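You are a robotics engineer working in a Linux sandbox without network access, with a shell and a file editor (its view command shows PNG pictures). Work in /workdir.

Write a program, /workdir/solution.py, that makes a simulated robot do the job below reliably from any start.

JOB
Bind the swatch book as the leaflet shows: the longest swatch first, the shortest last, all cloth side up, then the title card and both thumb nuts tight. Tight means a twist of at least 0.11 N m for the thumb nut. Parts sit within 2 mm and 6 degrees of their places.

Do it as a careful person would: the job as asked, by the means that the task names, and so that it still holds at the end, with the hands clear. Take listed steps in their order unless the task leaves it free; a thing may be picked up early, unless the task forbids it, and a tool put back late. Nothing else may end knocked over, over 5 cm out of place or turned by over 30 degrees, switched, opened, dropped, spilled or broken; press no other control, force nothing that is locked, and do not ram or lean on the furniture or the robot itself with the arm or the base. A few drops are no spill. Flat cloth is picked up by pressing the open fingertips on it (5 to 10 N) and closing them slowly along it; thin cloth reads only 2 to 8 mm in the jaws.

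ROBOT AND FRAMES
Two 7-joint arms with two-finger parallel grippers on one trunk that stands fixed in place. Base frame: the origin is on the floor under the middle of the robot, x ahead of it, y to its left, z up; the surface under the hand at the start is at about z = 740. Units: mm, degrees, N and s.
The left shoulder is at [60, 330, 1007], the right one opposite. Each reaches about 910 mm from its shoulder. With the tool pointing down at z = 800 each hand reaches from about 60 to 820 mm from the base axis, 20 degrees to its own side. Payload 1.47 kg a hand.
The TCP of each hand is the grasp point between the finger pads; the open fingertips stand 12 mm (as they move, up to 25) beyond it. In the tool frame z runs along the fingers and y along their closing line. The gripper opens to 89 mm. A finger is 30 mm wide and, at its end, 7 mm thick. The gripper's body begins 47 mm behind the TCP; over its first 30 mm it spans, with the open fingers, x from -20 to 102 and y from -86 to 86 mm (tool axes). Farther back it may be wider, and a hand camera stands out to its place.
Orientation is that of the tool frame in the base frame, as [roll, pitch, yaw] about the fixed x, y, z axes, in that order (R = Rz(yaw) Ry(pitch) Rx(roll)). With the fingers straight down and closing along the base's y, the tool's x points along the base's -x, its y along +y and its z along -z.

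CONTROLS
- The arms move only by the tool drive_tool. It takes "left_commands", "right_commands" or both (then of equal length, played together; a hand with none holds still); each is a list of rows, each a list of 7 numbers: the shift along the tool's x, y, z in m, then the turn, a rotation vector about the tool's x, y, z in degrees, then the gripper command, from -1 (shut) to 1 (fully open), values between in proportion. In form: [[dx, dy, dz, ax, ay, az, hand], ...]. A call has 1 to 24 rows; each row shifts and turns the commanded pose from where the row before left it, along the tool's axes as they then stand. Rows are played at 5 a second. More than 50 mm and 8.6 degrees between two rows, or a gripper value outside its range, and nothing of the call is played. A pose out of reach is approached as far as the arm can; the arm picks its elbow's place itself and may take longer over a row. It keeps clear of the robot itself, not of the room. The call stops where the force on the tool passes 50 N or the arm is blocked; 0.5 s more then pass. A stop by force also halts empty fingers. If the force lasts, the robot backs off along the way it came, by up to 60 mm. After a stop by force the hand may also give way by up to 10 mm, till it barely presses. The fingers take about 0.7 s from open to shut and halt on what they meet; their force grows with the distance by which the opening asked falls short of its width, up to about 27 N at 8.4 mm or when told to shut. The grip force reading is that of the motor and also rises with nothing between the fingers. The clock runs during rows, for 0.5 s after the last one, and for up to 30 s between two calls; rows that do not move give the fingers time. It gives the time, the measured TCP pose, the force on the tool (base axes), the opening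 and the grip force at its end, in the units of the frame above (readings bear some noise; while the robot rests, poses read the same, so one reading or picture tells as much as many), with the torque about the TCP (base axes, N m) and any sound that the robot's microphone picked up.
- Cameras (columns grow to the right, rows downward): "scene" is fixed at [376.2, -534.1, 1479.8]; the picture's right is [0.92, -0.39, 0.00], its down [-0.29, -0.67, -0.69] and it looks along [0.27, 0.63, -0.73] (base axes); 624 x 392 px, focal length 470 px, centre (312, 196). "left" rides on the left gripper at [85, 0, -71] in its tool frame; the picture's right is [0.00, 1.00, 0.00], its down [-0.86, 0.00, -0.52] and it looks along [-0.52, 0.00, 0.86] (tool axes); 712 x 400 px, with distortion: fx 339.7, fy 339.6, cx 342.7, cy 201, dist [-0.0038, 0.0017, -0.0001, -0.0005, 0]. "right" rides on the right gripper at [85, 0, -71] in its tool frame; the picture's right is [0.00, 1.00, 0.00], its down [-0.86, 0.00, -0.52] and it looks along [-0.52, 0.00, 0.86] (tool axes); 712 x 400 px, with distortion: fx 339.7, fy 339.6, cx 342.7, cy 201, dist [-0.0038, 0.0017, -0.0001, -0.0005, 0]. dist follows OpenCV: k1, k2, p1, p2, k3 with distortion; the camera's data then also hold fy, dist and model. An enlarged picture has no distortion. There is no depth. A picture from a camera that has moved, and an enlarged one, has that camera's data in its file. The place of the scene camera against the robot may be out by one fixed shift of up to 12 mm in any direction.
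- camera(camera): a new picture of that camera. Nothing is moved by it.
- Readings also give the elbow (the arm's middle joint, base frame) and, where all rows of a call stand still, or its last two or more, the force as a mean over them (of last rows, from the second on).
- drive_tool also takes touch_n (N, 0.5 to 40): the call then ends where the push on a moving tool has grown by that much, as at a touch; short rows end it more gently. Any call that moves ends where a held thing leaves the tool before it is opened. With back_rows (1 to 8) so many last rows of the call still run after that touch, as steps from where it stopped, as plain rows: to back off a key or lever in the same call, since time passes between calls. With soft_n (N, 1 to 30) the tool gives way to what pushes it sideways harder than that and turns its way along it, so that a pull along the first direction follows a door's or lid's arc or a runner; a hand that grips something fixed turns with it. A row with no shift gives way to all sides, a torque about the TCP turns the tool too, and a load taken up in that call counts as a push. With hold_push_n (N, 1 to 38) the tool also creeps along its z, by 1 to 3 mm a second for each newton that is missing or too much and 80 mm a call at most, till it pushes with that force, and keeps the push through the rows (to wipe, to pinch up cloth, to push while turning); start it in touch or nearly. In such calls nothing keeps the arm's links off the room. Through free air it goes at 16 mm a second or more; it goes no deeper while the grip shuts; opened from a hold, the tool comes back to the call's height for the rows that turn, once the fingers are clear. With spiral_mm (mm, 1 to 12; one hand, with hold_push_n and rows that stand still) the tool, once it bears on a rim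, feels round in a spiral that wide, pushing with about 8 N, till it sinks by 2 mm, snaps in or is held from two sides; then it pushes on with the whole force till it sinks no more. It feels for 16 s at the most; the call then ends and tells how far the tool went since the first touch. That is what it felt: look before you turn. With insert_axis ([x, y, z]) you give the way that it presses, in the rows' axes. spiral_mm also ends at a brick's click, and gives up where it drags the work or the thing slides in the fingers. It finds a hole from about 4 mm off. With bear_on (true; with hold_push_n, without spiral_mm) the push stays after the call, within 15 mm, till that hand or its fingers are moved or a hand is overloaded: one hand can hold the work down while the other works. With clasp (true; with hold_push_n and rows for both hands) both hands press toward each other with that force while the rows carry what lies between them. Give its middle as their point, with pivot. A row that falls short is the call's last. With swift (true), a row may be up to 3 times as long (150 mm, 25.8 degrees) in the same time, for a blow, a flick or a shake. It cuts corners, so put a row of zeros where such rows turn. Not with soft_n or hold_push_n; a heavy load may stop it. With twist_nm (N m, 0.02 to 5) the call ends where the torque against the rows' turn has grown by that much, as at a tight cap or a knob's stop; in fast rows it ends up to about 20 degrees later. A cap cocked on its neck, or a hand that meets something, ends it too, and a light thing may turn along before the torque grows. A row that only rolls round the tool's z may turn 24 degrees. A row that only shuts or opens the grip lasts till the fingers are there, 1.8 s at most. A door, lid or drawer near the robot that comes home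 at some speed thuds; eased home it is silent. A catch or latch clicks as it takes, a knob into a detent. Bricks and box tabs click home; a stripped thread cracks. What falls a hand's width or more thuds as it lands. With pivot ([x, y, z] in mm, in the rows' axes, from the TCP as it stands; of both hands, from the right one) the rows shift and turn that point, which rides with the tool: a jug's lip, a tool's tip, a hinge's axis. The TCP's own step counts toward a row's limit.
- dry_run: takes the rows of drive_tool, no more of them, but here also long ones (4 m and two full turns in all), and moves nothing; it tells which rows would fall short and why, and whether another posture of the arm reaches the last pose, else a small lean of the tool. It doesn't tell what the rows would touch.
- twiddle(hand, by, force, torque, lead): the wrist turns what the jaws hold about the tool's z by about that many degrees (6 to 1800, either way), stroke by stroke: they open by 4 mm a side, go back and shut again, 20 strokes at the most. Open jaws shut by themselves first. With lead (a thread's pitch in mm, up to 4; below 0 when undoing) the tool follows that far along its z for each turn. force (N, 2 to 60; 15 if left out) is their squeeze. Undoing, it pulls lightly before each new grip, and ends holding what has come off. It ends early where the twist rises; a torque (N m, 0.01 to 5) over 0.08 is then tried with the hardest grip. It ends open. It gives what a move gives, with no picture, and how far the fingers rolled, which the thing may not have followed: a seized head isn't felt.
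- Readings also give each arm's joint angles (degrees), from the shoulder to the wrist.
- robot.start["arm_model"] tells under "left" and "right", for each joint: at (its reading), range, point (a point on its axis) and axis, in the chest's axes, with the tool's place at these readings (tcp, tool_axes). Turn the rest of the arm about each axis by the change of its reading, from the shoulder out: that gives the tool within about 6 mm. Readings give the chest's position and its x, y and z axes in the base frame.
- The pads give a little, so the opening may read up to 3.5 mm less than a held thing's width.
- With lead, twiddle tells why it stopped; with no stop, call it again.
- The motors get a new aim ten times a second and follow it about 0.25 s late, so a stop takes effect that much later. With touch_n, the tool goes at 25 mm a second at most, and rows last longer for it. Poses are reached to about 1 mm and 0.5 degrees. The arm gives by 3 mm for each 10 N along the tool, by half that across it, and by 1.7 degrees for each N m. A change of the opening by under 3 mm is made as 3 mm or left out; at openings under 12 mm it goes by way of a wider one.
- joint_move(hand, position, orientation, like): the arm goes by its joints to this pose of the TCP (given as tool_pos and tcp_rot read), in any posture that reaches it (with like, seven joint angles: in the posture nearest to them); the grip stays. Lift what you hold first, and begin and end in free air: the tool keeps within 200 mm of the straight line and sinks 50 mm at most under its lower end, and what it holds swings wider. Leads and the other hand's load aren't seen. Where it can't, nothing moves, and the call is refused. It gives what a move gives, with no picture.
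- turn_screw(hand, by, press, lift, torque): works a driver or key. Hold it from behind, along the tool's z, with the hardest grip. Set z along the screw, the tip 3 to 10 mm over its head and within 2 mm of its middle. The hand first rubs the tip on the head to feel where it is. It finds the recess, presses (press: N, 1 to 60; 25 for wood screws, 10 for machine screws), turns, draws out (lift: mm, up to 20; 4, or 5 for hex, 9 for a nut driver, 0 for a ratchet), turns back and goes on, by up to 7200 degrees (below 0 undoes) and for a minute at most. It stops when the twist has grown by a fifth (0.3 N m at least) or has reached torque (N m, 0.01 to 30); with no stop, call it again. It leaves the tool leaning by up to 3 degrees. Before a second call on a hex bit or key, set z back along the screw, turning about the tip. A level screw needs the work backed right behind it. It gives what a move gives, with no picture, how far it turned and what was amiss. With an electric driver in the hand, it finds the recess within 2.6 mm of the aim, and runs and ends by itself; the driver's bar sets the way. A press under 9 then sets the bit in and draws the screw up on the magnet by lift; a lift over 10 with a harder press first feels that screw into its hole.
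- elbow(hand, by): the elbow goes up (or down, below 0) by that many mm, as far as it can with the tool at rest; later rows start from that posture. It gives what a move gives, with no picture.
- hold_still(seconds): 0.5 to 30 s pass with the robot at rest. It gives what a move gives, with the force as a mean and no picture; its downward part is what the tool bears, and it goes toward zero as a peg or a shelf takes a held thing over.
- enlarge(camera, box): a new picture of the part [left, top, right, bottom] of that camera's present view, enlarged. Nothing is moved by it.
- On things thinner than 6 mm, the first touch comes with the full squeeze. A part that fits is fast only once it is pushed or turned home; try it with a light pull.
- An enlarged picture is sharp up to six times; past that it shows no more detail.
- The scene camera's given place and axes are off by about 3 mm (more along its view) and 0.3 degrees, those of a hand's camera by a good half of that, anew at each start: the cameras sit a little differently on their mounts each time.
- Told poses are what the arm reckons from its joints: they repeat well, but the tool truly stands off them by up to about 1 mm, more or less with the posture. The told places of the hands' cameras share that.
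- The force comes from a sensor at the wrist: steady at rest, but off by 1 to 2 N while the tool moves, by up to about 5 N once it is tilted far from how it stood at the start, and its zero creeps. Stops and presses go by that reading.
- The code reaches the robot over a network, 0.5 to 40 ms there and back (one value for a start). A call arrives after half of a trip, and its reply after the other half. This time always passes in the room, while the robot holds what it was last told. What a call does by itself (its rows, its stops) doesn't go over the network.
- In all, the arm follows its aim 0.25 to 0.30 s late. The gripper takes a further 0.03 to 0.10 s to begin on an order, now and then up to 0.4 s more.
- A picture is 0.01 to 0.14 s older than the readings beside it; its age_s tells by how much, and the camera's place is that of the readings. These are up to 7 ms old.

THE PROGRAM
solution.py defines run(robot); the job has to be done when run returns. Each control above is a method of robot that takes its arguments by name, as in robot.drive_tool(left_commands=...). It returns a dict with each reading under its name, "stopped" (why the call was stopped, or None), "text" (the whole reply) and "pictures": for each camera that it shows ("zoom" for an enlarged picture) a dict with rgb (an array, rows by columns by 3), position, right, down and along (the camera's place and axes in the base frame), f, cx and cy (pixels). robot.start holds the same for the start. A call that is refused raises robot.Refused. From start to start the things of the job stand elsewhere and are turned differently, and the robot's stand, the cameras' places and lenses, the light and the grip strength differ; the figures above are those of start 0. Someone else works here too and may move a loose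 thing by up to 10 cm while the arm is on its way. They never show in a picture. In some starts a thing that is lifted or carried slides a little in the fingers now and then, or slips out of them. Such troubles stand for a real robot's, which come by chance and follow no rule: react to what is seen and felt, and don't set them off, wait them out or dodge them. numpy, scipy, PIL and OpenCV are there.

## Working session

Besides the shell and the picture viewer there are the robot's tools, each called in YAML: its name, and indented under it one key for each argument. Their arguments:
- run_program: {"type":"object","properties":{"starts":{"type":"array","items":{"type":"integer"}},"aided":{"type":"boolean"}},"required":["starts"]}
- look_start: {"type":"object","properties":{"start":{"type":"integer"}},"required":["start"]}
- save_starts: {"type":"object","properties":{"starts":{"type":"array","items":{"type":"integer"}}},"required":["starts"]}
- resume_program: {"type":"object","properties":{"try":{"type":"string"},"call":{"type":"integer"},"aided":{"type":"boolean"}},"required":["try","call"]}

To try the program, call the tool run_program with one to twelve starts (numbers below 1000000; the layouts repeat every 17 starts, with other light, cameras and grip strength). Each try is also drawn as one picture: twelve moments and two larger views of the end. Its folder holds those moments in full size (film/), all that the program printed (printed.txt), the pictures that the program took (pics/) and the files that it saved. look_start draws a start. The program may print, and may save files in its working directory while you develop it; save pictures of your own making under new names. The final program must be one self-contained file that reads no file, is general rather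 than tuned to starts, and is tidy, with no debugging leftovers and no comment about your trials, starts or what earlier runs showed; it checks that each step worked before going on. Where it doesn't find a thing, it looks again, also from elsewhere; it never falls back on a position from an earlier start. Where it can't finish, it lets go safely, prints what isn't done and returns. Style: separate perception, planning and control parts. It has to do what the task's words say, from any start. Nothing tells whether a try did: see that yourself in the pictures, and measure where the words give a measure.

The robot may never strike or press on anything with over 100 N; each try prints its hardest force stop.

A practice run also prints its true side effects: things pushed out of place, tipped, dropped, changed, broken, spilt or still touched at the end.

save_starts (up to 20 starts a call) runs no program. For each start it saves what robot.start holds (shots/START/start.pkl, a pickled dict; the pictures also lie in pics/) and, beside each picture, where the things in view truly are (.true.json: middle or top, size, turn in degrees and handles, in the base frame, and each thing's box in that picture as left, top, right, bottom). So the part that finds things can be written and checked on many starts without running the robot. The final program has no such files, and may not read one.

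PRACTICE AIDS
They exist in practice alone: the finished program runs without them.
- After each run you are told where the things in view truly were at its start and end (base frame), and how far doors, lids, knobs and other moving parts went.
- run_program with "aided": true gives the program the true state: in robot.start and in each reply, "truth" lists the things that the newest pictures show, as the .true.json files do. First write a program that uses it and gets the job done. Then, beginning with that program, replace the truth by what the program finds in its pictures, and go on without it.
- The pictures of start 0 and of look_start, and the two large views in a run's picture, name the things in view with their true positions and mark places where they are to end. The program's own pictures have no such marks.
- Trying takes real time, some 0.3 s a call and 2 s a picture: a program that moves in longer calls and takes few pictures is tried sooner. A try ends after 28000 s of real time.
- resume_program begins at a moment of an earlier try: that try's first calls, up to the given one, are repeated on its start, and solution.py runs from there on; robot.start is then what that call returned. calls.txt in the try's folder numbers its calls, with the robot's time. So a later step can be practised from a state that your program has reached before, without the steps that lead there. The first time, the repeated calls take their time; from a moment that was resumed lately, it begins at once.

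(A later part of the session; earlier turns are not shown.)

View /workdir/runs/002_start1/pics/000_scene.png

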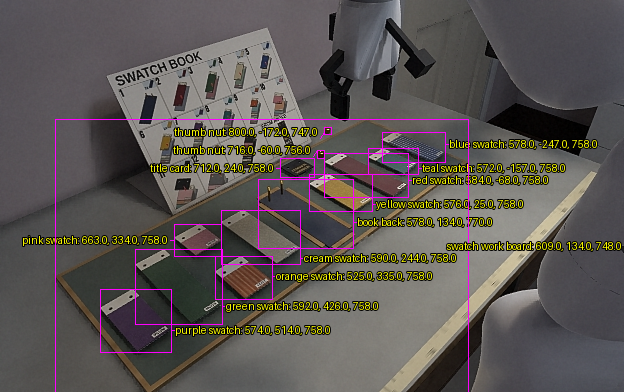

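View /workdir/runs/002_start1/pics/000_left.png

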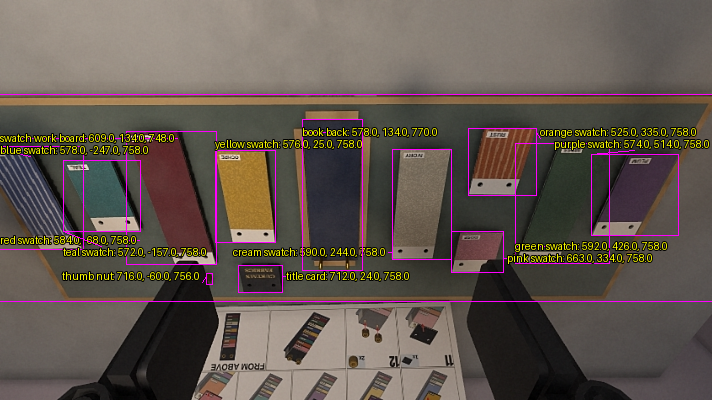

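```bash
cd /workdir; python3 -c "
import json,pickle
for i in range(17):
    seen={}
    for c in ['scene','left','right']:
        d=json.load(open(f'shots/{i}/pics/000_{c}.true.json'))
        for t in d['things']:
            seen[(t['name'],tuple(t['centre']))]=t
    s=pickle.load(open(f'shots/{i}/start.pkl','rb'))
    print('START',i,s['left_tool_pos'],s['right_tool_pos'],s['pictures']['scene']['position'], s['chest position'], s['pictures']['left']['f'], s['pictures']['left']['rgb'].shape,s['pictures']['left']['dist'])
    for k,t in sorted(seen.items(), key=lambda kv:-kv[1]['size'][1]):
        print('   ',t['name'],t['centre'],t['size'],t['yaw'],t['tilt'],t['foot_top_z'])
"
```

```text
START 0 [425.6, 181.6, 1072.9] [412.7, -209.1, 1042.5] [ 376.2 -534.1 1479.8] [-0.1, -0.1, 1007.0] 339.7 (400, 712, 3) [-0.0038  0.0017 -0.0001 -0.0005  0.    ]
    swatch work board [659.0, 134.0, 748.0] [860.0, 320.0, 17.0] -90.0 0 [740.0, 757.0]
    book back [628.0, 134.0, 770.0] [68.0, 208.0, 42.0] -90.0 0 [749.0, 790.0]
    red swatch [634.0, -68.0, 758.0] [58.0, 198.0, 3.0] -88.0 0 [757.0, 760.0]
    green swatch [642.0, 426.0, 758.0] [58.0, 182.0, 3.0] -91.0 0 [757.0, 760.0]
    cream swatch [640.0, 244.0, 758.0] [58.0, 166.0, 3.0] -89.0 0 [757.0, 760.0]
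    blue swatch [628.0, -247.0, 758.0] [58.0, 150.0, 3.0] -88.0 0 [757.0, 760.0]
    yellow swatch [626.0, 25.0, 758.0] [58.0, 134.0, 3.0] -91.0 0 [757.0, 760.0]
    purple swatch [624.0, 514.0, 758.0] [58.0, 118.0, 3.0] -89.0 0 [757.0, 760.0]
    teal swatch [622.0, -157.0, 758.0] [58.0, 102.0, 3.0] -88.0 0 [757.0, 760.0]
    orange swatch [575.0, 335.0, 758.0] [58.0, 86.0, 3.0] -91.0 0 [757.0, 760.0]
    pink swatch [713.0, 334.0, 758.0] [58.0, 70.0, 3.0] -89.0 0 [757.0, 760.0]
    title card [762.0, 24.0, 758.0] [58.0, 52.0, 3.0] -90.0 0 [757.0, 760.0]
    thumb nut [750.0, -123.0, 756.0] [17.0, 17.0, 14.0] -96.0 0 [749.0, 763.0]
    thumb nut [765.0, -22.0, 756.0] [17.0, 17.0, 14.0] 91.0 0 [749.0, 763.0]
START 1 [439.0, 146.6, 1057.7] [398.9, -234.7, 1061.0] [  17.8  679.1 1378.3] [0.1, -0.0, 1006.9] 339.7 (400, 712, 3) [-0.0038  0.0017 -0.0001 -0.0005  0.    ]
    swatch work board [609.0, 134.0, 748.0] [860.0, 320.0, 17.0] -90.0 0 [740.0, 757.0]
    book back [578.0, 134.0, 770.0] [68.0, 208.0, 42.0] -90.0 0 [749.0, 790.0]
    red swatch [584.0, -68.0, 758.0] [58.0, 198.0, 3.0] -88.0 0 [757.0, 760.0]
    green swatch [592.0, 426.0, 758.0] [58.0, 182.0, 3.0] -91.0 0 [757.0, 760.0]
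    cream swatch [590.0, 244.0, 758.0] [58.0, 166.0, 3.0] -89.0 0 [757.0, 760.0]
    blue swatch [578.0, -247.0, 758.0] [58.0, 150.0, 3.0] -88.0 0 [757.0, 760.0]
    yellow swatch [576.0, 25.0, 758.0] [58.0, 134.0, 3.0] -91.0 0 [757.0, 760.0]
    purple swatch [574.0, 514.0, 758.0] [58.0, 118.0, 3.0] -89.0 0 [757.0, 760.0]
    teal swatch [572.0, -157.0, 758.0] [58.0, 102.0, 3.0] -88.0 0 [757.0, 760.0]
    orange swatch [525.0, 335.0, 758.0] [58.0, 86.0, 3.0] -91.0 0 [757.0, 760.0]
    pink swatch [663.0, 334.0, 758.0] [58.0, 70.0, 3.0] -89.0 0 [757.0, 760.0]
    title card [712.0, 24.0, 758.0] [58.0, 52.0, 3.0] -90.0 0 [757.0, 760.0]
    thumb nut [800.0, -172.0, 747.0] [17.0, 17.0, 14.0] -8.0 0 [740.0, 754.0]
    thumb nut [716.0, -60.0, 756.0] [17.0, 17.0, 14.0] -53.0 0 [749.0, 763.0]
START 2 [375.0, 113.5, 1089.3] [432.3, -263.8, 1071.6] [  48.1 -422.4 1452.6] [0.2, 0.1, 1007.0] 339.7 (400, 712, 3) [-0.0038  0.0017 -0.0001 -0.0005  0.    ]
    swatch work board [609.0, 134.0, 748.0] [860.0, 320.0, 17.0] -90.0 0 [740.0, 757.0]
    book back [578.0, 134.0, 770.0] [68.0, 208.0, 42.0] -90.0 0 [749.0, 790.0]
    red swatch [584.0, -68.0, 758.0] [58.0, 198.0, 3.0] -88.0 0 [757.0, 760.0]
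    green swatch [592.0, 426.0, 758.0] [58.0, 182.0, 3.0] -91.0 0 [757.0, 760.0]
    cream swatch [590.0, 244.0, 758.0] [58.0, 166.0, 3.0] -89.0 0 [757.0, 760.0]
    blue swatch [578.0, -247.0, 758.0] [58.0, 150.0, 3.0] -88.0 0 [757.0, 760.0]
    yellow swatch [576.0, 25.0, 758.0] [58.0, 134.0, 3.0] -91.0 0 [757.0, 760.0]
    purple swatch [574.0, 514.0, 758.0] [58.0, 118.0, 3.0] -89.0 0 [757.0, 760.0]
    teal swatch [572.0, -157.0, 758.0] [58.0, 102.0, 3.0] -88.0 0 [757.0, 760.0]
    orange swatch [525.0, 335.0, 758.0] [58.0, 86.0, 3.0] -91.0 0 [757.0, 760.0]
    pink swatch [663.0, 334.0, 758.0] [58.0, 70.0, 3.0] -89.0 0 [757.0, 760.0]
    title card [712.0, 24.0, 758.0] [58.0, 52.0, 3.0] -90.0 0 [757.0, 760.0]
    thumb nut [669.0, -289.0, 756.0] [17.0, 17.0, 14.0] -101.0 0 [749.0, 763.0]
    thumb nut [587.0, -295.0, 756.0] [17.0, 17.0, 14.0] -107.0 0 [749.0, 763.0]
START 3 [428.9, 174.3, 1053.0] [418.8, -196.8, 1087.7] [ 159.1  762.7 1485.2] [0.0, 0.0, 1007.0] 339.7 (400, 712, 3) [-0.0038  0.0017 -0.0001 -0.0005  0.    ]
    swatch work board [609.0, 184.0, 748.0] [860.0, 320.0, 17.0] -90.0 0 [740.0, 757.0]
    book back [578.0, 184.0, 770.0] [68.0, 208.0, 42.0] -90.0 0 [749.0, 790.0]
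    red swatch [584.0, -18.0, 758.0] [58.0, 198.0, 3.0] -88.0 0 [757.0, 760.0]
    green swatch [592.0, 476.0, 758.0] [58.0, 182.0, 3.0] -91.0 0 [757.0, 760.0]
    cream swatch [590.0, 294.0, 758.0] [58.0, 166.0, 3.0] -89.0 0 [757.0, 760.0]
    blue swatch [578.0, -197.0, 758.0] [58.0, 150.0, 3.0] -88.0 0 [757.0, 760.0]
    yellow swatch [576.0, 75.0, 758.0] [58.0, 134.0, 3.0] -91.0 0 [757.0, 760.0]
    purple swatch [574.0, 564.0, 758.0] [58.0, 118.0, 3.0] -89.0 0 [757.0, 760.0]
    teal swatch [572.0, -107.0, 758.0] [58.0, 102.0, 3.0] -88.0 0 [757.0, 760.0]
    orange swatch [525.0, 385.0, 758.0] [58.0, 86.0, 3.0] -91.0 0 [757.0, 760.0]
    pink swatch [663.0, 384.0, 758.0] [58.0, 70.0, 3.0] -89.0 0 [757.0, 760.0]
    title card [712.0, 74.0, 758.0] [58.0, 52.0, 3.0] -90.0 0 [757.0, 760.0]
    thumb nut [709.0, 177.0, 756.0] [17.0, 17.0, 14.0] -79.0 0 [749.0, 763.0]
    thumb nut [730.0, -141.0, 756.0] [17.0, 17.0, 14.0] 28.0 0 [749.0, 763.0]
START 4 [491.0, 210.1, 987.0] [416.7, -202.1, 1022.3] [ 287.9 -340.5 1681.7] [0.0, 0.1, 1007.0] 339.7 (400, 712, 3) [-0.0038  0.0017 -0.0001 -0.0005  0.    ]
    swatch work board [609.0, 184.0, 748.0] [860.0, 320.0, 17.0] -90.0 0 [740.0, 757.0]
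    book back [578.0, 184.0, 770.0] [68.0, 208.0, 42.0] -90.0 0 [749.0, 790.0]
    red swatch [584.0, -18.0, 758.0] [58.0, 198.0, 3.0] -88.0 0 [757.0, 760.0]
    swatch book leaflet [873.0, 170.0, 873.0] [420.0, 193.0, 265.0] -90.0 0 [740.0, 1005.0]
    green swatch [592.0, 476.0, 758.0] [58.0, 182.0, 3.0] -91.0 0 [757.0, 760.0]
    cream swatch [590.0, 294.0, 758.0] [58.0, 166.0, 3.0] -89.0 0 [757.0, 760.0]
    blue swatch [578.0, -197.0, 758.0] [58.0, 150.0, 3.0] -88.0 0 [757.0, 760.0]
    yellow swatch [576.0, 75.0, 758.0] [58.0, 134.0, 3.0] -91.0 0 [757.0, 760.0]
    purple swatch [574.0, 564.0, 758.0] [58.0, 118.0, 3.0] -89.0 0 [757.0, 760.0]
    teal swatch [572.0, -107.0, 758.0] [58.0, 102.0, 3.0] -88.0 0 [757.0, 760.0]
    orange swatch [525.0, 385.0, 758.0] [58.0, 86.0, 3.0] -91.0 0 [757.0, 760.0]
    pink swatch [663.0, 384.0, 758.0] [58.0, 70.0, 3.0] -89.0 0 [757.0, 760.0]
    title card [712.0, 74.0, 758.0] [58.0, 52.0, 3.0] -90.0 0 [757.0, 760.0]
    thumb nut [653.0, -118.0, 756.0] [17.0, 17.0, 14.0] 166.0 0 [749.0, 763.0]
    thumb nut [667.0, -293.0, 747.0] [17.0, 17.0, 14.0] 70.0 0 [740.0, 754.0]
START 5 [399.3, 299.6, 1081.2] [456.7, -74.6, 1040.8] [ 258.9  855.  1550.4] [0.1, 0.0, 1007.0] 339.7 (400, 712, 3) [-0.0038  0.0017 -0.0001 -0.0005  0.    ]
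    swatch work board [609.0, 284.0, 748.0] [860.0, 320.0, 17.0] -90.0 0 [740.0, 757.0]
    book back [578.0, 284.0, 770.0] [68.0, 208.0, 42.0] -90.0 0 [749.0, 790.0]
    red swatch [584.0, 82.0, 758.0] [58.0, 198.0, 3.0] -88.0 0 [757.0, 760.0]
    green swatch [592.0, 576.0, 758.0] [58.0, 182.0, 3.0] -91.0 0 [757.0, 760.0]
    cream swatch [590.0, 394.0, 758.0] [58.0, 166.0, 3.0] -89.0 0 [757.0, 760.0]
    blue swatch [578.0, -97.0, 758.0] [58.0, 150.0, 3.0] -88.0 0 [757.0, 760.0]
    yellow swatch [576.0, 175.0, 758.0] [58.0, 134.0, 3.0] -91.0 0 [757.0, 760.0]
    purple swatch [574.0, 664.0, 758.0] [58.0, 118.0, 3.0] -89.0 0 [757.0, 760.0]
    teal swatch [572.0, -7.0, 758.0] [58.0, 102.0, 3.0] -88.0 0 [757.0, 760.0]
    orange swatch [525.0, 485.0, 758.0] [58.0, 86.0, 3.0] -91.0 0 [757.0, 760.0]
    pink swatch [663.0, 484.0, 758.0] [58.0, 70.0, 3.0] -89.0 0 [757.0, 760.0]
    title card [712.0, 174.0, 758.0] [58.0, 52.0, 3.0] -90.0 0 [757.0, 760.0]
    thumb nut [665.0, -17.0, 756.0] [17.0, 17.0, 14.0] 27.0 0 [749.0, 763.0]
    thumb nut [450.0, 168.0, 756.0] [17.0, 17.0, 14.0] -58.0 0 [749.0, 763.0]
START 6 [445.7, 123.2, 1026.6] [486.3, -376.9, 1018.5] [  59.1 -619.3 1280.8] [-0.0, -0.2, 1007.2] 339.7 (400, 712, 3) [-0.0038  0.0017 -0.0001 -0.0005  0.    ]
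    swatch work board [609.0, 84.0, 748.0] [860.0, 320.0, 17.0] -90.0 0 [740.0, 757.0]
    book back [578.0, 84.0, 770.0] [68.0, 208.0, 42.0] -90.0 0 [749.0, 790.0]
    red swatch [584.0, -118.0, 758.0] [58.0, 198.0, 3.0] -88.0 0 [757.0, 760.0]
    green swatch [592.0, 375.0, 758.0] [58.0, 182.0, 3.0] -91.0 0 [757.0, 760.0]
    cream swatch [590.0, 194.0, 758.0] [58.0, 166.0, 3.0] -90.0 0 [757.0, 760.0]
    blue swatch [578.0, -297.0, 758.0] [58.0, 150.0, 3.0] -88.0 0 [757.0, 760.0]
    yellow swatch [576.0, -25.0, 758.0] [58.0, 134.0, 3.0] -91.0 0 [757.0, 760.0]
    purple swatch [574.0, 464.0, 758.0] [58.0, 118.0, 3.0] -90.0 0 [757.0, 760.0]
    teal swatch [572.0, -207.0, 758.0] [58.0, 102.0, 3.0] -88.0 0 [757.0, 760.0]
    orange swatch [525.0, 285.0, 758.0] [58.0, 86.0, 3.0] -91.0 0 [757.0, 760.0]
    pink swatch [663.0, 284.0, 758.0] [58.0, 70.0, 3.0] -89.0 0 [757.0, 760.0]
    title card [712.0, -26.0, 758.0] [58.0, 52.0, 3.0] -90.0 0 [757.0, 760.0]
    thumb nut [664.0, -329.0, 756.0] [17.0, 17.0, 14.0] 87.0 0 [749.0, 763.0]
    thumb nut [742.0, -263.0, 756.0] [17.0, 17.0, 14.0] 58.0 0 [749.0, 763.0]
START 7 [418.5, 197.9, 1034.6] [402.7, -228.3, 1092.9] [ 113.5  747.8 1470.5] [0.0, 0.1, 1006.9] 339.7 (400, 712, 3) [-0.0038  0.0017 -0.0001 -0.0005  0.    ]
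    swatch work board [659.0, 184.0, 748.0] [860.0, 320.0, 17.0] -90.0 0 [740.0, 757.0]
    book back [628.0, 184.0, 770.0] [68.0, 208.0, 42.0] -90.0 0 [749.0, 790.0]
    red swatch [634.0, -18.0, 758.0] [58.0, 198.0, 3.0] -88.0 0 [757.0, 760.0]
    green swatch [642.0, 476.0, 758.0] [58.0, 182.0, 3.0] -91.0 0 [757.0, 760.0]
    cream swatch [640.0, 294.0, 758.0] [58.0, 166.0, 3.0] -89.0 0 [757.0, 760.0]
    blue swatch [628.0, -197.0, 758.0] [58.0, 150.0, 3.0] -88.0 0 [757.0, 760.0]
    yellow swatch [626.0, 75.0, 758.0] [58.0, 134.0, 3.0] -91.0 0 [757.0, 760.0]
    purple swatch [624.0, 564.0, 758.0] [58.0, 118.0, 3.0] -89.0 0 [757.0, 760.0]
    teal swatch [622.0, -107.0, 758.0] [58.0, 102.0, 3.0] -88.0 0 [757.0, 760.0]
    orange swatch [575.0, 385.0, 758.0] [58.0, 86.0, 3.0] -91.0 0 [757.0, 760.0]
    pink swatch [713.0, 384.0, 758.0] [58.0, 70.0, 3.0] -89.0 0 [757.0, 760.0]
    title card [762.0, 74.0, 758.0] [58.0, 52.0, 3.0] -90.0 0 [757.0, 760.0]
    thumb nut [480.0, 20.0, 748.0] [17.0, 17.0, 14.0] 96.0 90 [737.0, 759.0]
    thumb nut [769.0, -86.0, 756.0] [17.0, 17.0, 14.0] 36.0 0 [749.0, 763.0]
START 8 [365.7, 139.9, 1084.5] [435.3, -244.4, 1071.2] [ 210.2  643.4 1618. ] [0.1, -0.1, 1007.0] 339.7 (400, 712, 3) [-0.0038  0.0017 -0.0001 -0.0005  0.    ]
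    swatch work board [609.0, 184.0, 748.0] [860.0, 320.0, 17.0] -90.0 0 [740.0, 757.0]
    book back [578.0, 184.0, 770.0] [68.0, 208.0, 42.0] -90.0 0 [749.0, 790.0]
    red swatch [584.0, -18.0, 758.0] [58.0, 198.0, 3.0] -88.0 0 [757.0, 760.0]
    green swatch [592.0, 476.0, 758.0] [58.0, 182.0, 3.0] -91.0 0 [757.0, 760.0]
    cream swatch [590.0, 294.0, 758.0] [58.0, 166.0, 3.0] -89.0 0 [757.0, 760.0]
    blue swatch [578.0, -197.0, 758.0] [58.0, 150.0, 3.0] -88.0 0 [757.0, 760.0]
    yellow swatch [576.0, 75.0, 758.0] [58.0, 134.0, 3.0] -91.0 0 [757.0, 760.0]
    purple swatch [574.0, 564.0, 758.0] [58.0, 118.0, 3.0] -89.0 0 [757.0, 760.0]
    teal swatch [572.0, -107.0, 758.0] [58.0, 102.0, 3.0] -88.0 0 [757.0, 760.0]
    orange swatch [525.0, 385.0, 758.0] [58.0, 86.0, 3.0] -91.0 0 [757.0, 760.0]
    pink swatch [663.0, 384.0, 758.0] [58.0, 70.0, 3.0] -89.0 0 [757.0, 760.0]
    title card [712.0, 74.0, 758.0] [58.0, 52.0, 3.0] -90.0 0 [757.0, 760.0]
    thumb nut [475.0, -286.0, 747.0] [17.0, 17.0, 14.0] 96.0 0 [740.0, 754.0]
    thumb nut [569.0, -294.0, 747.0] [17.0, 17.0, 14.0] 139.0 0 [740.0, 754.0]
START 9 [428.5, 174.5, 1013.2] [379.0, -95.9, 1073.7] [ 348.8 -599.2 1373.5] [-0.1, 0.1, 1006.9] 339.7 (400, 712, 3) [-0.0038  0.0017 -0.0001 -0.0005  0.    ]
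    swatch work board [709.0, 234.0, 748.0] [860.0, 320.0, 17.0] -90.0 0 [740.0, 757.0]
    book back [678.0, 234.0, 770.0] [68.0, 208.0, 42.0] -90.0 0 [749.0, 790.0]
    red swatch [684.0, 32.0, 758.0] [58.0, 198.0, 3.0] -88.0 0 [757.0, 760.0]
    green swatch [692.0, 525.0, 758.0] [58.0, 182.0, 3.0] -91.0 0 [757.0, 760.0]
    cream swatch [690.0, 344.0, 758.0] [58.0, 166.0, 3.0] -90.0 0 [757.0, 760.0]
    blue swatch [678.0, -147.0, 758.0] [58.0, 150.0, 3.0] -88.0 0 [757.0, 760.0]
    yellow swatch [676.0, 125.0, 758.0] [58.0, 134.0, 3.0] -91.0 0 [757.0, 760.0]
    purple swatch [674.0, 614.0, 758.0] [58.0, 118.0, 3.0] -90.0 0 [757.0, 760.0]
    teal swatch [672.0, -57.0, 758.0] [58.0, 102.0, 3.0] -88.0 0 [757.0, 760.0]
    orange swatch [625.0, 435.0, 758.0] [58.0, 86.0, 3.0] -91.0 0 [757.0, 760.0]
    pink swatch [763.0, 434.0, 758.0] [58.0, 70.0, 3.0] -89.0 0 [757.0, 760.0]
    title card [812.0, 124.0, 758.0] [58.0, 52.0, 3.0] -90.0 0 [757.0, 760.0]
    thumb nut [579.0, -283.0, 747.0] [17.0, 17.0, 14.0] 169.0 0 [740.0, 754.0]
    thumb nut [810.0, -140.0, 756.0] [17.0, 17.0, 14.0] -93.0 0 [749.0, 763.0]
START 10 [373.8, 117.9, 1070.3] [366.9, -136.6, 1078.1] [ 162.2  683.5 1562.3] [0.0, -0.0, 1007.0] 339.7 (400, 712, 3) [-0.0038  0.0017 -0.0001 -0.0005  0.    ]
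    swatch work board [609.0, 184.0, 748.0] [860.0, 320.0, 17.0] -90.0 0 [740.0, 757.0]
    book back [578.0, 184.0, 770.0] [68.0, 208.0, 42.0] -90.0 0 [749.0, 790.0]
    red swatch [584.0, -18.0, 758.0] [58.0, 198.0, 3.0] -88.0 0 [757.0, 760.0]
    green swatch [592.0, 476.0, 758.0] [58.0, 182.0, 3.0] -91.0 0 [757.0, 760.0]
    cream swatch [590.0, 294.0, 758.0] [58.0, 166.0, 3.0] -89.0 0 [757.0, 760.0]
    blue swatch [578.0, -197.0, 758.0] [58.0, 150.0, 3.0] -88.0 0 [757.0, 760.0]
    yellow swatch [576.0, 75.0, 758.0] [58.0, 134.0, 3.0] -91.0 0 [757.0, 760.0]
    purple swatch [574.0, 564.0, 758.0] [58.0, 118.0, 3.0] -89.0 0 [757.0, 760.0]
    teal swatch [572.0, -107.0, 758.0] [58.0, 102.0, 3.0] -88.0 0 [757.0, 760.0]
    orange swatch [525.0, 385.0, 758.0] [58.0, 86.0, 3.0] -91.0 0 [757.0, 760.0]
    pink swatch [663.0, 384.0, 758.0] [58.0, 70.0, 3.0] -89.0 0 [757.0, 760.0]
    title card [712.0, 74.0, 758.0] [58.0, 52.0, 3.0] -90.0 0 [757.0, 760.0]
    thumb nut [639.0, -120.0, 756.0] [17.0, 17.0, 14.0] -89.0 0 [749.0, 763.0]
    thumb nut [765.0, -160.0, 756.0] [17.0, 17.0, 14.0] -10.0 0 [749.0, 763.0]
START 11 [441.5, 138.6, 1039.8] [614.2, -249.8, 993.7] [  65.   750.2 1378.7] [0.0, 0.0, 1006.9] 339.7 (400, 712, 3) [-0.0038  0.0017 -0.0001 -0.0005  0.    ]
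    swatch work board [609.0, 184.0, 748.0] [860.0, 320.0, 17.0] -90.0 0 [740.0, 757.0]
    book back [578.0, 184.0, 770.0] [68.0, 208.0, 42.0] -90.0 0 [749.0, 790.0]
    red swatch [584.0, -18.0, 758.0] [58.0, 198.0, 3.0] -88.0 0 [757.0, 760.0]
    green swatch [592.0, 476.0, 758.0] [58.0, 182.0, 3.0] -91.0 0 [757.0, 760.0]
    cream swatch [590.0, 294.0, 758.0] [58.0, 166.0, 3.0] -89.0 0 [757.0, 760.0]
    blue swatch [578.0, -197.0, 758.0] [58.0, 150.0, 3.0] -88.0 0 [757.0, 760.0]
    yellow swatch [576.0, 75.0, 758.0] [58.0, 134.0, 3.0] -91.0 0 [757.0, 760.0]
    purple swatch [574.0, 564.0, 758.0] [58.0, 118.0, 3.0] -89.0 0 [757.0, 760.0]
    teal swatch [572.0, -107.0, 758.0] [58.0, 102.0, 3.0] -88.0 0 [757.0, 760.0]
    orange swatch [525.0, 385.0, 758.0] [58.0, 86.0, 3.0] -91.0 0 [757.0, 760.0]
    pink swatch [663.0, 384.0, 758.0] [58.0, 70.0, 3.0] -89.0 0 [757.0, 760.0]
    title card [712.0, 74.0, 758.0] [58.0, 52.0, 3.0] -90.0 0 [757.0, 760.0]
    thumb nut [747.0, -141.0, 756.0] [17.0, 17.0, 14.0] -70.0 0 [749.0, 763.0]
    thumb nut [817.0, -147.0, 747.0] [17.0, 17.0, 14.0] -62.0 0 [740.0, 754.0]
START 12 [429.1, 174.7, 1051.5] [385.7, -255.5, 1074.9] [ 195.2  687.  1537.6] [0.0, -0.0, 1007.0] 339.7 (400, 712, 3) [-0.0038  0.0017 -0.0001 -0.0005  0.    ]
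    swatch work board [609.0, 134.0, 748.0] [860.0, 320.0, 17.0] -90.0 0 [740.0, 757.0]
    book back [578.0, 134.0, 770.0] [68.0, 208.0, 42.0] -90.0 0 [749.0, 790.0]
    red swatch [584.0, -68.0, 758.0] [58.0, 198.0, 3.0] -88.0 0 [757.0, 760.0]
    green swatch [592.0, 426.0, 758.0] [58.0, 182.0, 3.0] -91.0 0 [757.0, 760.0]
    cream swatch [590.0, 244.0, 758.0] [58.0, 166.0, 3.0] -89.0 0 [757.0, 760.0]
    blue swatch [578.0, -247.0, 758.0] [58.0, 150.0, 3.0] -88.0 0 [757.0, 760.0]
    yellow swatch [576.0, 25.0, 758.0] [58.0, 134.0, 3.0] -91.0 0 [757.0, 760.0]
    purple swatch [574.0, 514.0, 758.0] [58.0, 118.0, 3.0] -89.0 0 [757.0, 760.0]
    teal swatch [572.0, -157.0, 758.0] [58.0, 102.0, 3.0] -88.0 0 [757.0, 760.0]
    orange swatch [525.0, 335.0, 758.0] [58.0, 86.0, 3.0] -91.0 0 [757.0, 760.0]
    pink swatch [663.0, 334.0, 758.0] [58.0, 70.0, 3.0] -89.0 0 [757.0, 760.0]
    title card [712.0, 24.0, 758.0] [58.0, 52.0, 3.0] -90.0 0 [757.0, 760.0]
    thumb nut [458.0, -178.0, 756.0] [17.0, 17.0, 14.0] -173.0 0 [749.0, 763.0]
    thumb nut [725.0, -140.0, 756.0] [17.0, 17.0, 14.0] -91.0 0 [749.0, 763.0]
START 13 [420.1, 195.0, 1071.3] [424.7, -184.3, 1075.2] [ 302.3  698.4 1610.2] [0.2, -0.1, 1006.9] 339.7 (400, 712, 3) [-0.0038  0.0017 -0.0001 -0.0005  0.    ]
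    swatch work board [609.0, 184.0, 748.0] [860.0, 320.0, 17.0] -90.0 0 [740.0, 757.0]
    book back [578.0, 184.0, 770.0] [68.0, 208.0, 42.0] -90.0 0 [749.0, 790.0]
    red swatch [584.0, -18.0, 758.0] [58.0, 198.0, 3.0] -88.0 0 [757.0, 760.0]
    green swatch [592.0, 476.0, 758.0] [58.0, 182.0, 3.0] -91.0 0 [757.0, 760.0]
    cream swatch [590.0, 294.0, 758.0] [58.0, 166.0, 3.0] -89.0 0 [757.0, 760.0]
    blue swatch [578.0, -197.0, 758.0] [58.0, 150.0, 3.0] -88.0 0 [757.0, 760.0]
    yellow swatch [576.0, 75.0, 758.0] [58.0, 134.0, 3.0] -91.0 0 [757.0, 760.0]
    purple swatch [574.0, 564.0, 758.0] [58.0, 118.0, 3.0] -89.0 0 [757.0, 760.0]
    teal swatch [572.0, -107.0, 758.0] [58.0, 102.0, 3.0] -88.0 0 [757.0, 760.0]
    orange swatch [525.0, 385.0, 758.0] [58.0, 86.0, 3.0] -91.0 0 [757.0, 760.0]
    pink swatch [663.0, 384.0, 758.0] [58.0, 70.0, 3.0] -89.0 0 [757.0, 760.0]
    title card [712.0, 74.0, 758.0] [58.0, 52.0, 3.0] -90.0 0 [757.0, 760.0]
    thumb nut [584.0, -323.0, 747.0] [17.0, 17.0, 14.0] -37.0 0 [740.0, 754.0]
    thumb nut [851.0, -104.0, 747.0] [17.0, 17.0, 14.0] 167.0 0 [740.0, 754.0]
START 14 [407.5, 219.3, 1052.6] [380.8, -92.0, 1076.0] [ 387.9 -452.2 1467.1] [0.1, -0.1, 1006.9] 339.7 (400, 712, 3) [-0.0038  0.0017 -0.0001 -0.0005  0.    ]
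    swatch work board [659.0, 284.0, 748.0] [860.0, 320.0, 17.0] -90.0 0 [740.0, 757.0]
    book back [628.0, 284.0, 770.0] [68.0, 208.0, 42.0] -90.0 0 [749.0, 790.0]
    red swatch [634.0, 82.0, 758.0] [58.0, 198.0, 3.0] -88.0 0 [757.0, 760.0]
    green swatch [642.0, 575.0, 758.0] [58.0, 182.0, 3.0] -91.0 0 [757.0, 760.0]
    cream swatch [640.0, 394.0, 758.0] [58.0, 166.0, 3.0] -90.0 0 [757.0, 760.0]
    blue swatch [628.0, -97.0, 758.0] [58.0, 150.0, 3.0] -88.0 0 [757.0, 760.0]
    yellow swatch [626.0, 175.0, 758.0] [58.0, 134.0, 3.0] -91.0 0 [757.0, 760.0]
    purple swatch [624.0, 664.0, 758.0] [58.0, 118.0, 3.0] -90.0 0 [757.0, 760.0]
    teal swatch [622.0, -7.0, 758.0] [58.0, 102.0, 3.0] -88.0 0 [757.0, 760.0]
    orange swatch [575.0, 485.0, 758.0] [58.0, 86.0, 3.0] -91.0 0 [757.0, 760.0]
    pink swatch [713.0, 484.0, 758.0] [58.0, 70.0, 3.0] -89.0 0 [757.0, 760.0]
    title card [762.0, 174.0, 758.0] [58.0, 52.0, 3.0] -90.0 0 [757.0, 760.0]
    thumb nut [796.0, -49.0, 756.0] [17.0, 17.0, 14.0] 144.0 0 [749.0, 763.0]
    thumb nut [650.0, -174.0, 747.0] [17.0, 17.0, 14.0] 59.0 0 [740.0, 754.0]
START 15 [422.7, 188.1, 1067.0] [402.0, -230.0, 1044.3] [ 419.7 -464.7 1587.4] [0.1, 0.0, 1007.0] 339.7 (400, 712, 3) [-0.0038  0.0017 -0.0001 -0.0005  0.    ]
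    swatch work board [659.0, 184.0, 748.0] [860.0, 320.0, 17.0] -90.0 0 [740.0, 757.0]
    book back [628.0, 184.0, 770.0] [68.0, 208.0, 42.0] -90.0 0 [749.0, 790.0]
    red swatch [634.0, -18.0, 758.0] [58.0, 198.0, 3.0] -88.0 0 [757.0, 760.0]
    green swatch [642.0, 476.0, 758.0] [58.0, 182.0, 3.0] -91.0 0 [757.0, 760.0]
    cream swatch [640.0, 294.0, 758.0] [58.0, 166.0, 3.0] -89.0 0 [757.0, 760.0]
    blue swatch [628.0, -197.0, 758.0] [58.0, 150.0, 3.0] -88.0 0 [757.0, 760.0]
    yellow swatch [626.0, 75.0, 758.0] [58.0, 134.0, 3.0] -91.0 0 [757.0, 760.0]
    purple swatch [624.0, 564.0, 758.0] [58.0, 118.0, 3.0] -89.0 0 [757.0, 760.0]
    teal swatch [622.0, -107.0, 758.0] [58.0, 102.0, 3.0] -88.0 0 [757.0, 760.0]
    orange swatch [575.0, 385.0, 758.0] [58.0, 86.0, 3.0] -91.0 0 [757.0, 760.0]
    pink swatch [713.0, 384.0, 758.0] [58.0, 70.0, 3.0] -89.0 0 [757.0, 760.0]
    title card [762.0, 74.0, 758.0] [58.0, 52.0, 3.0] -90.0 0 [757.0, 760.0]
    thumb nut [853.0, -101.0, 747.0] [17.0, 17.0, 14.0] -136.0 0 [740.0, 754.0]
    thumb nut [717.0, -284.0, 747.0] [17.0, 17.0, 14.0] 172.0 0 [740.0, 754.0]
START 16 [482.0, 230.4, 995.1] [425.8, -181.6, 1031.1] [  85.2  789.6 1405.2] [0.2, -0.1, 1007.0] 339.7 (400, 712, 3) [-0.0038  0.0017 -0.0001 -0.0005  0.    ]
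    swatch work board [609.0, 184.0, 748.0] [860.0, 320.0, 17.0] -90.0 0 [740.0, 757.0]
    book back [578.0, 184.0, 770.0] [68.0, 208.0, 42.0] -90.0 0 [749.0, 790.0]
    red swatch [584.0, -18.0, 758.0] [58.0, 198.0, 3.0] -88.0 0 [757.0, 760.0]
    swatch book leaflet [875.0, 184.0, 873.0] [420.0, 193.0, 265.0] -89.0 0 [740.0, 1005.0]
    green swatch [592.0, 476.0, 758.0] [58.0, 182.0, 3.0] -91.0 0 [757.0, 760.0]
    cream swatch [590.0, 294.0, 758.0] [58.0, 166.0, 3.0] -89.0 0 [757.0, 760.0]
    blue swatch [578.0, -197.0, 758.0] [58.0, 150.0, 3.0] -88.0 0 [757.0, 760.0]
    yellow swatch [576.0, 75.0, 758.0] [58.0, 134.0, 3.0] -91.0 0 [757.0, 760.0]
    purple swatch [574.0, 564.0, 758.0] [58.0, 118.0, 3.0] -89.0 0 [757.0, 760.0]
    teal swatch [572.0, -107.0, 758.0] [58.0, 102.0, 3.0] -88.0 0 [757.0, 760.0]
    orange swatch [525.0, 385.0, 758.0] [58.0, 86.0, 3.0] -91.0 0 [757.0, 760.0]
    pink swatch [663.0, 384.0, 758.0] [58.0, 70.0, 3.0] -89.0 0 [757.0, 760.0]
    title card [712.0, 74.0, 758.0] [58.0, 52.0, 3.0] -90.0 0 [757.0, 760.0]
    thumb nut [457.0, 40.0, 756.0] [17.0, 17.0, 14.0] 32.0 0 [749.0, 763.0]
    thumb nut [666.0, -225.0, 756.0] [17.0, 17.0, 14.0] -102.0 0 [749.0, 763.0]
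```

```bash
mkdir -p /workdir/dev; cd /workdir; cat > dev/kin.py <<'EOF'
import numpy as np, pickle
from scipy.spatial.transform import Rotation as Rot
class Arm:
    def __init__(s, start, hand):
        m=start['arm_model'][hand]
        C=np.array(start['chest axes']).T; c=np.array(start['chest position'])
        s.q0=np.array(m['at']); s.lim=np.array(m['range'])
        s.pt=np.array(m['point'])@C.T+c; ax=np.array(m['axis'])@C.T; s.ax=ax/np.linalg.norm(ax,axis=1)[:,None]
        s.tcp=C@np.array(m['tcp'])+c; s.R=Rot.from_matrix(C@np.array(m['tool_axes']).T).as_matrix()
    def fk(s,q):
        R=np.eye(3); t=np.zeros(3); P=[];A=[]
        for i in range(7):
            P.append(R@s.pt[i]+t); A.append(R@s.ax[i])
            Ri=Rot.from_rotvec(s.ax[i]*np.radians(q[i]-s.q0[i])).as_matrix()
            t=t+R@(s.pt[i]-Ri@s.pt[i]); R=R@Ri
        return R@s.tcp+t, R@s.R, np.array(P), np.array(A)
    def ik(s,p,R,q=None,it=200):
        q=np.array(s.q0 if q is None else q,float)
        for _ in range(it):
            pp,RR,P,A=s.fk(q)
            e=np.r_[p-pp,200*Rot.from_matrix(R@RR.T).as_rotvec()]
            if np.linalg.norm(e)<0.05: break
            J=np.vstack([np.cross(A,pp-P).T,200*A.T])
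            dq=J.T@np.linalg.solve(J@J.T+100*np.eye(6),e)
            dq*=min(1,0.2/np.abs(dq).max())
            q=np.clip(q+np.degrees(dq),s.lim[:,0],s.lim[:,1])
        return q,np.linalg.norm(e)
if __name__=='__main__':
    st=pickle.load(open('shots/0/start.pkl','rb'))
    a=Arm(st,'left')
    print(a.fk(a.q0)[:2])
    R=np.diag([1.,-1,-1])
    for x in (700,750,770,780,790,800):
        print(x,a.ik(np.array([x,330,770.]),R))
EOF
python3 dev/kin.py
cat > solution.py <<'EOF'
import numpy as np
from scipy.spatial.transform import Rotation as Rot
def pose(r,h): return np.array(r[h+'_tool_pos']), Rot.from_euler('xyz',r[h+'_tcp_rot'],degrees=True).as_matrix()
def goto(robot,r,h,p,R,g=1):
    p0,R0=pose(r,h)
    rv=Rot.from_matrix(R0.T@R).as_rotvec(degrees=True)
    n=int(max(np.ceil(np.linalg.norm(p-p0)/40),np.ceil(np.linalg.norm(rv)/8),1))
    rows=[];Rc=R0
    for i in range(n):
        rows.append(list(Rc.T@(p-p0)/n/1000)+list(rv/n)+[g]); Rc=Rc@Rot.from_rotvec(rv/n,degrees=True).as_matrix()
    for i in range(0,n,24):
        r=robot.drive_tool(**{h+'_commands':rows[i:i+24]})
    print(r['text'], list(r['pictures']))
    return r
def Rt(pitch=0,yaw=0):
    return Rot.from_euler('z',yaw,degrees=True).as_matrix()@Rot.from_euler('y',-pitch,degrees=True).as_matrix()@np.diag([1.,-1,-1])
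def run(robot):
    r=robot.start
    z=robot.enlarge(camera='scene',box=[330,0,540,230]); print(z['text'],{k:(v if k!='rgb' else v.shape) for k,v in z['pictures']['zoom'].items()})
    r=goto(robot,r,'left',np.array([700,134,1000.]),Rt(80))
    robot.camera(camera='left')
    z=robot.enlarge(camera='left',box=[150,0,550,400]); print(z['text'],{k:(v if k!='rgb' else v.shape) for k,v in z['pictures']['zoom'].items()})
    r=goto(robot,r,'left',np.array([720,134,860.]),Rt(30))
    robot.camera(camera='left')
    robot.enlarge(camera='left',box=[250,100,450,300])
    r=goto(robot,r,'left',np.array([680,134,830.]),Rt(0))
    robot.camera(camera='left')
    robot.enlarge(camera='left',box=[250,100,450,300])
    robot.enlarge(camera='scene',box=[300,150,420,270])
    r=goto(robot,r,'left',np.array([680,244,810.]),Rt(0))
    robot.camera(camera='left')
    r=goto(robot,r,'left',np.array([740,0,810.]),Rt(30))
    robot.camera(camera='left')
    robot.enlarge(camera='left',box=[250,100,450,300])
EOF
```

```text
(array([ 425.62732,  181.77032, 1072.7    ]), array([[-9.99998795e-01, -1.49997888e-03, -4.00094604e-04],
       [-1.50001885e-03,  9.99998870e-01,  9.96199014e-05],
       [ 3.99944724e-04,  1.00219931e-04, -9.99999915e-01]]))
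700 (array([ 20.63320278,  50.65292209, -28.57718546,  81.26827784,
        26.88868991,  54.90566571, -14.70296743]), np.float64(0.0017491526188281711))
750 (array([ 15.83368851,  62.36833901, -29.57368952,  59.54502781,
        28.96202432,  64.58718356, -12.30077831]), np.float64(0.023485290949001078))
770 (array([ 12.23794356,  69.0335811 , -29.56843057,  46.22503679,
        29.33388273,  70.19217723, -10.0486141 ]), np.float64(0.012583503689870141))
780 (array([  9.13493983,  74.28213218, -29.2820778 ,  35.37341059,
        29.23735675,  74.62119066,  -7.97340928]), np.float64(0.029804817168404683))
790 (array([ 7.69115796e-02,  7.73882245e+01, -2.47658721e-01,  2.60075268e+01,
        2.57714137e-01,  7.59500717e+01, -6.37293399e-02]), np.float64(3.6230321015164972))
800 (array([ 4.80108301e-02,  8.26055439e+01, -2.15389021e-01,  1.65501024e+01,
        2.25855215e-01,  7.94550773e+01, -4.17490910e-02]), np.float64(11.361466674731648))
```

run_program:
  starts: [0]

```text
start 0: the program ran to its end; ended at 11 s after 16 calls; force stops 0; side effects: none; picture: runs/003_start0/film.png
truly, at the start (base frame, mm): red swatch middle [634.0, -68.0, 758.0], turned -88.0 degrees; green swatch middle [642.0, 426.0, 758.0], turned -91.0 degrees; cream swatch middle [640.0, 244.0, 758.0], turned -89.0 degrees; blue swatch middle [628.0, -247.0, 758.0], turned -88.0 degrees; yellow swatch middle [626.0, 25.0, 758.0], turned -91.0 degrees; purple swatch middle [624.0, 514.0, 758.0], turned -89.0 degrees; teal swatch middle [622.0, -157.0, 758.0], turned -88.0 degrees; orange swatch middle [575.0, 335.0, 758.0], turned -91.0 degrees; pink swatch middle [713.0, 334.0, 758.0], turned -89.0 degrees; title card middle [762.0, 24.0, 758.0], turned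 -90.0 degrees; thumb nut middle [750.0, -123.0, 756.0], turned -96.0 degrees; thumb nut middle [765.0, -22.0, 756.0], turned 91.0 degrees; book back middle [628.0, 134.0, 770.0], turned -90.0 degrees; swatch work board middle [659.0, 134.0, 748.0], turned -90.0 degrees
truly, at the end (base frame, mm): red swatch middle [634.0, -68.0, 758.0], turned -88.0 degrees; green swatch middle [642.0, 426.0, 758.0], turned -91.0 degrees; cream swatch middle [640.0, 244.0, 758.0], turned -89.0 degrees; blue swatch middle [628.0, -247.0, 758.0], turned -88.0 degrees; yellow swatch middle [626.0, 25.0, 758.0], turned -91.0 degrees; purple swatch middle [624.0, 514.0, 758.0], turned -89.0 degrees; teal swatch middle [622.0, -157.0, 758.0], turned -88.0 degrees; orange swatch middle [575.0, 335.0, 758.0], turned -91.0 degrees; pink swatch middle [713.0, 334.0, 758.0], turned -89.0 degrees; title card middle [762.0, 24.0, 758.0], turned -90.0 degrees; thumb nut middle [750.0, -123.0, 756.0], turned -96.0 degrees; thumb nut middle [765.0, -22.0, 756.0], turned 91.0 degrees; swatch work board middle [659.0, 134.0, 748.0], turned -90.0 degrees; book back middle [628.0, 134.0, 770.0], turned -90.0 degrees; swatch book leaflet middle [932.0, 146.0, 873.0], turned -91.0 degrees
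.1
left_joint angles: [175.4, -78.9, -91.9, 58.1, 72.8, -74.4, -123.4]
left_elbow: [351.0, 301.1, 1062.1]
left hand out of reach, approached as far as the arm can: row 1 (row 1: joint 1 at its end (1 is at the shoulder); short by 10.0 mm and 6.0 degrees)
right_tool_pos: [412.7, -209.3, 1042.4]
right_tcp_rot: [180.0, 0.0, -180.0]
right_force: [0.4, -0.3, 0.0]
right_ft_torque: [0.05, 0.06, 0.0]
right_width: 88.8
right_finger_force: 0.1
right_joint angles: [79.7, -33.8, -47.1, 123.8, -24.4, 81.5, -138.3]
right_elbow: [73.9, -468.0, 1270.1]
left joints allow a turn about the tool's z of: [50.0, -300.0]
chest position: [-0.1, -0.1, 1007.0]
chest axes: [[1.0, 0.0, 0.0], [0.0, 1.0, 0.0], [0.0, 0.0, 1.0]] []
time_s: 9.8
left_tool_pos: [713.9, 142.1, 868.2]
left_tcp_rot: [179.7, -31.6, 0.1]
left_force: [0.3, 1.1, 0.4]
left_ft_torque: [-0.15, 0.07, -0.09]
left_width: 88.8
left_finger_force: 0.0
left_joint angles: [175.4, -79.2, -91.5, 55.8, 74.8, -75.1, -126.2]
left_elbow: [350.9, 301.0, 1059.9]
left hand out of reach, approached as far as the arm can: row 1 (row 1: joint 1 at its end (1 is at the shoulder); short by 17.0 mm and 5.0 degrees)
right_tool_pos: [412.8, -209.3, 1042.4]
right_tcp_rot: [180.0, 0.0, -180.0]
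right_force: [0.5, -0.3, 0.1]
right_ft_torque: [0.05, 0.08, 0.0]
right_width: 88.8
right_finger_force: 0.0
right_joint angles: [79.7, -33.8, -47.2, 123.8, -24.4, 81.5, -138.3]
right_elbow: [73.9, -468.0, 1270.1]
left joints allow a turn about the tool's z of: [50.0, -300.0]
chest position: [-0.1, -0.1, 1007.0]
chest axes: [[1.0, 0.0, 0.0], [0.0, 1.0, 0.0], [0.0, 0.0, 1.0]] []
time_s: 10.6
left_tool_pos: [713.6, 141.6, 868.0]
left_tcp_rot: [179.7, -31.6, 0.2]
left_force: [0.4, 1.1, 0.6]
left_ft_torque: [-0.15, 0.1, -0.09]
left_width: 88.8
left_finger_force: 0.0
left_joint angles: [175.5, -79.2, -91.5, 55.9, 74.8, -75.2, -126.0]
left_elbow: [351.1, 299.9, 1060.0]
left hand out of reach, approached as far as the arm can: row 1 (row 1: joint 1 at its end (1 is at the shoulder); short by 38.0 mm and 0.0 degrees)
right_tool_pos: [412.7, -209.4, 1042.4]
right_tcp_rot: [180.0, 0.0, -180.0]
right_force: [0.5, -0.3, 0.2]
right_ft_torque: [0.05, 0.07, 0.0]
right_width: 88.8
right_finger_force: 0.1
right_joint angles: [79.7, -33.8, -47.2, 123.8, -24.4, 81.5, -138.3]
right_elbow: [73.9, -468.0, 1270.1]
left joints allow a turn about the tool's z of: [50.0, -300.0]
chest position: [-0.1, -0.1, 1007.0]
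chest axes: [[1.0, 0.0, 0.0], [0.0, 1.0, 0.0], [0.0, 0.0, 1.0]] []
```

```bash
cd /workdir; sed -i 's/np.diag(\[1.,-1,-1\])/np.diag([-1.,1,-1])/' solution.py dev/kin.py; sed -i "s/print(r\['text'\], list(r\['pictures'\]))/print(r[h+'_tool_pos'],r[h+'_tcp_rot'],r[h+'_joint angles'],r['stopped'])/; s/Rt(80)/Rt(40)/; s/700,134,1000/640,134,1000/" solution.py; head -c 1500 runs/003_start0/printed.txt; ls runs/003_start0 runs/003_start0/pics; cat runs/003_start0/calls.txt | cut -c1-200
```

```text
1.70 times; it has an f, cx and cy of its own {'position': array([ 376.2, -534.1, 1479.8]), 'right': array([ 0.919 , -0.3943,  0.    ]), 'down': array([-0.2864, -0.6674, -0.6874]), 'along': array([ 0.2711,  0.6317, -0.7263]), 'f': 800.6, 'cx': 102.4, 'cy': 334.1, 'age_s': 0.094, 'rgb': (392, 624, 3)}
time_s: 6.1
left_tool_pos: [700.3, 133.7, 999.1]
left_tcp_rot: [-179.2, -80.2, -0.8]
left_force: [0.7, 2.5, 1.2]
left_ft_torque: [-0.09, 0.22, -0.36]
left_width: 88.8
left_finger_force: 0.1
left_joint angles: [159.2, -67.1, -103.8, 108.9, 25.1, -79.3, -72.0]
left_elbow: [335.0, 380.0, 1109.0]
right_tool_pos: [412.7, -209.3, 1042.5]
right_tcp_rot: [180.0, 0.0, -180.0]
right_force: [0.4, -0.4, 0.1]
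right_ft_torque: [0.06, 0.06, 0.0]
right_width: 88.8
right_finger_force: 0.0
right_joint angles: [79.7, -33.8, -47.1, 123.8, -24.4, 81.5, -138.3]
right_elbow: [73.9, -468.0, 1270.1]
left joints allow a turn about the tool's z of: [130.0, -300.0]
chest position: [-0.1, -0.1, 1007.0]
chest axes: [[1.0, -0.0001, 0.0], [0.0001, 1.0, 0.0], [0.0, 0.0, 1.0]] []
0.99 times; it has an f, cx and cy of its own {'position': array([ 645.9,  133.5, 1095. ]), 'right': array([-0.0018, -1.    , -0.0021]), 'down': array([-0.657 ,  0.0028, -0.7539]), 'along': array([ 0.7539,  0.    , -0.657 ]), 'f': 336.8, 'cx': 348.4, 'cy': 199.7, 'age_s': 0.086, 'rgb': (398, 712, 3)}
time_s: 8.3
left_tool_pos: [717.6, 133.6, 872.9]
left_tcp_rot: [179.6, -34.3, 0.2]
left_force: [0.5, 1.0, 0.6]
left_ft_torque: [-0.14, 0.12runs/003_start0:
calls.txt
film
film.png
pics
printed.txt
solution.py

runs/003_start0/pics:
000_left.json
000_left.png
000_right.json
000_right.png
000_scene.json
000_scene.png
001_zoom.json
001_zoom.png
004_left.json
004_left.png
005_zoom.json
005_zoom.png
007_left.json
007_left.png
008_zoom.json
008_zoom.png
010_left.json
010_left.png
011_zoom.json
011_zoom.png
012_zoom.json
012_zoom.png
014_left.json
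014_left.png
016_left.json
016_left.png
017_zoom.json
017_zoom.png
1 0.0 s enlarge
2 6.1 s drive_tool
3 6.1 s camera
4 6.2 s enlarge
5 8.3 s drive_tool
6 8.3 s camera
7 8.3 s enlarge
8 9.1 s drive_tool
9 9.1 s camera
10 9.1 s enlarge
11 9.1 s enlarge
12 9.8 s drive_tool
13 9.9 s camera
14 10.6 s drive_tool
15 10.6 s camera
16 10.7 s enlarge
```

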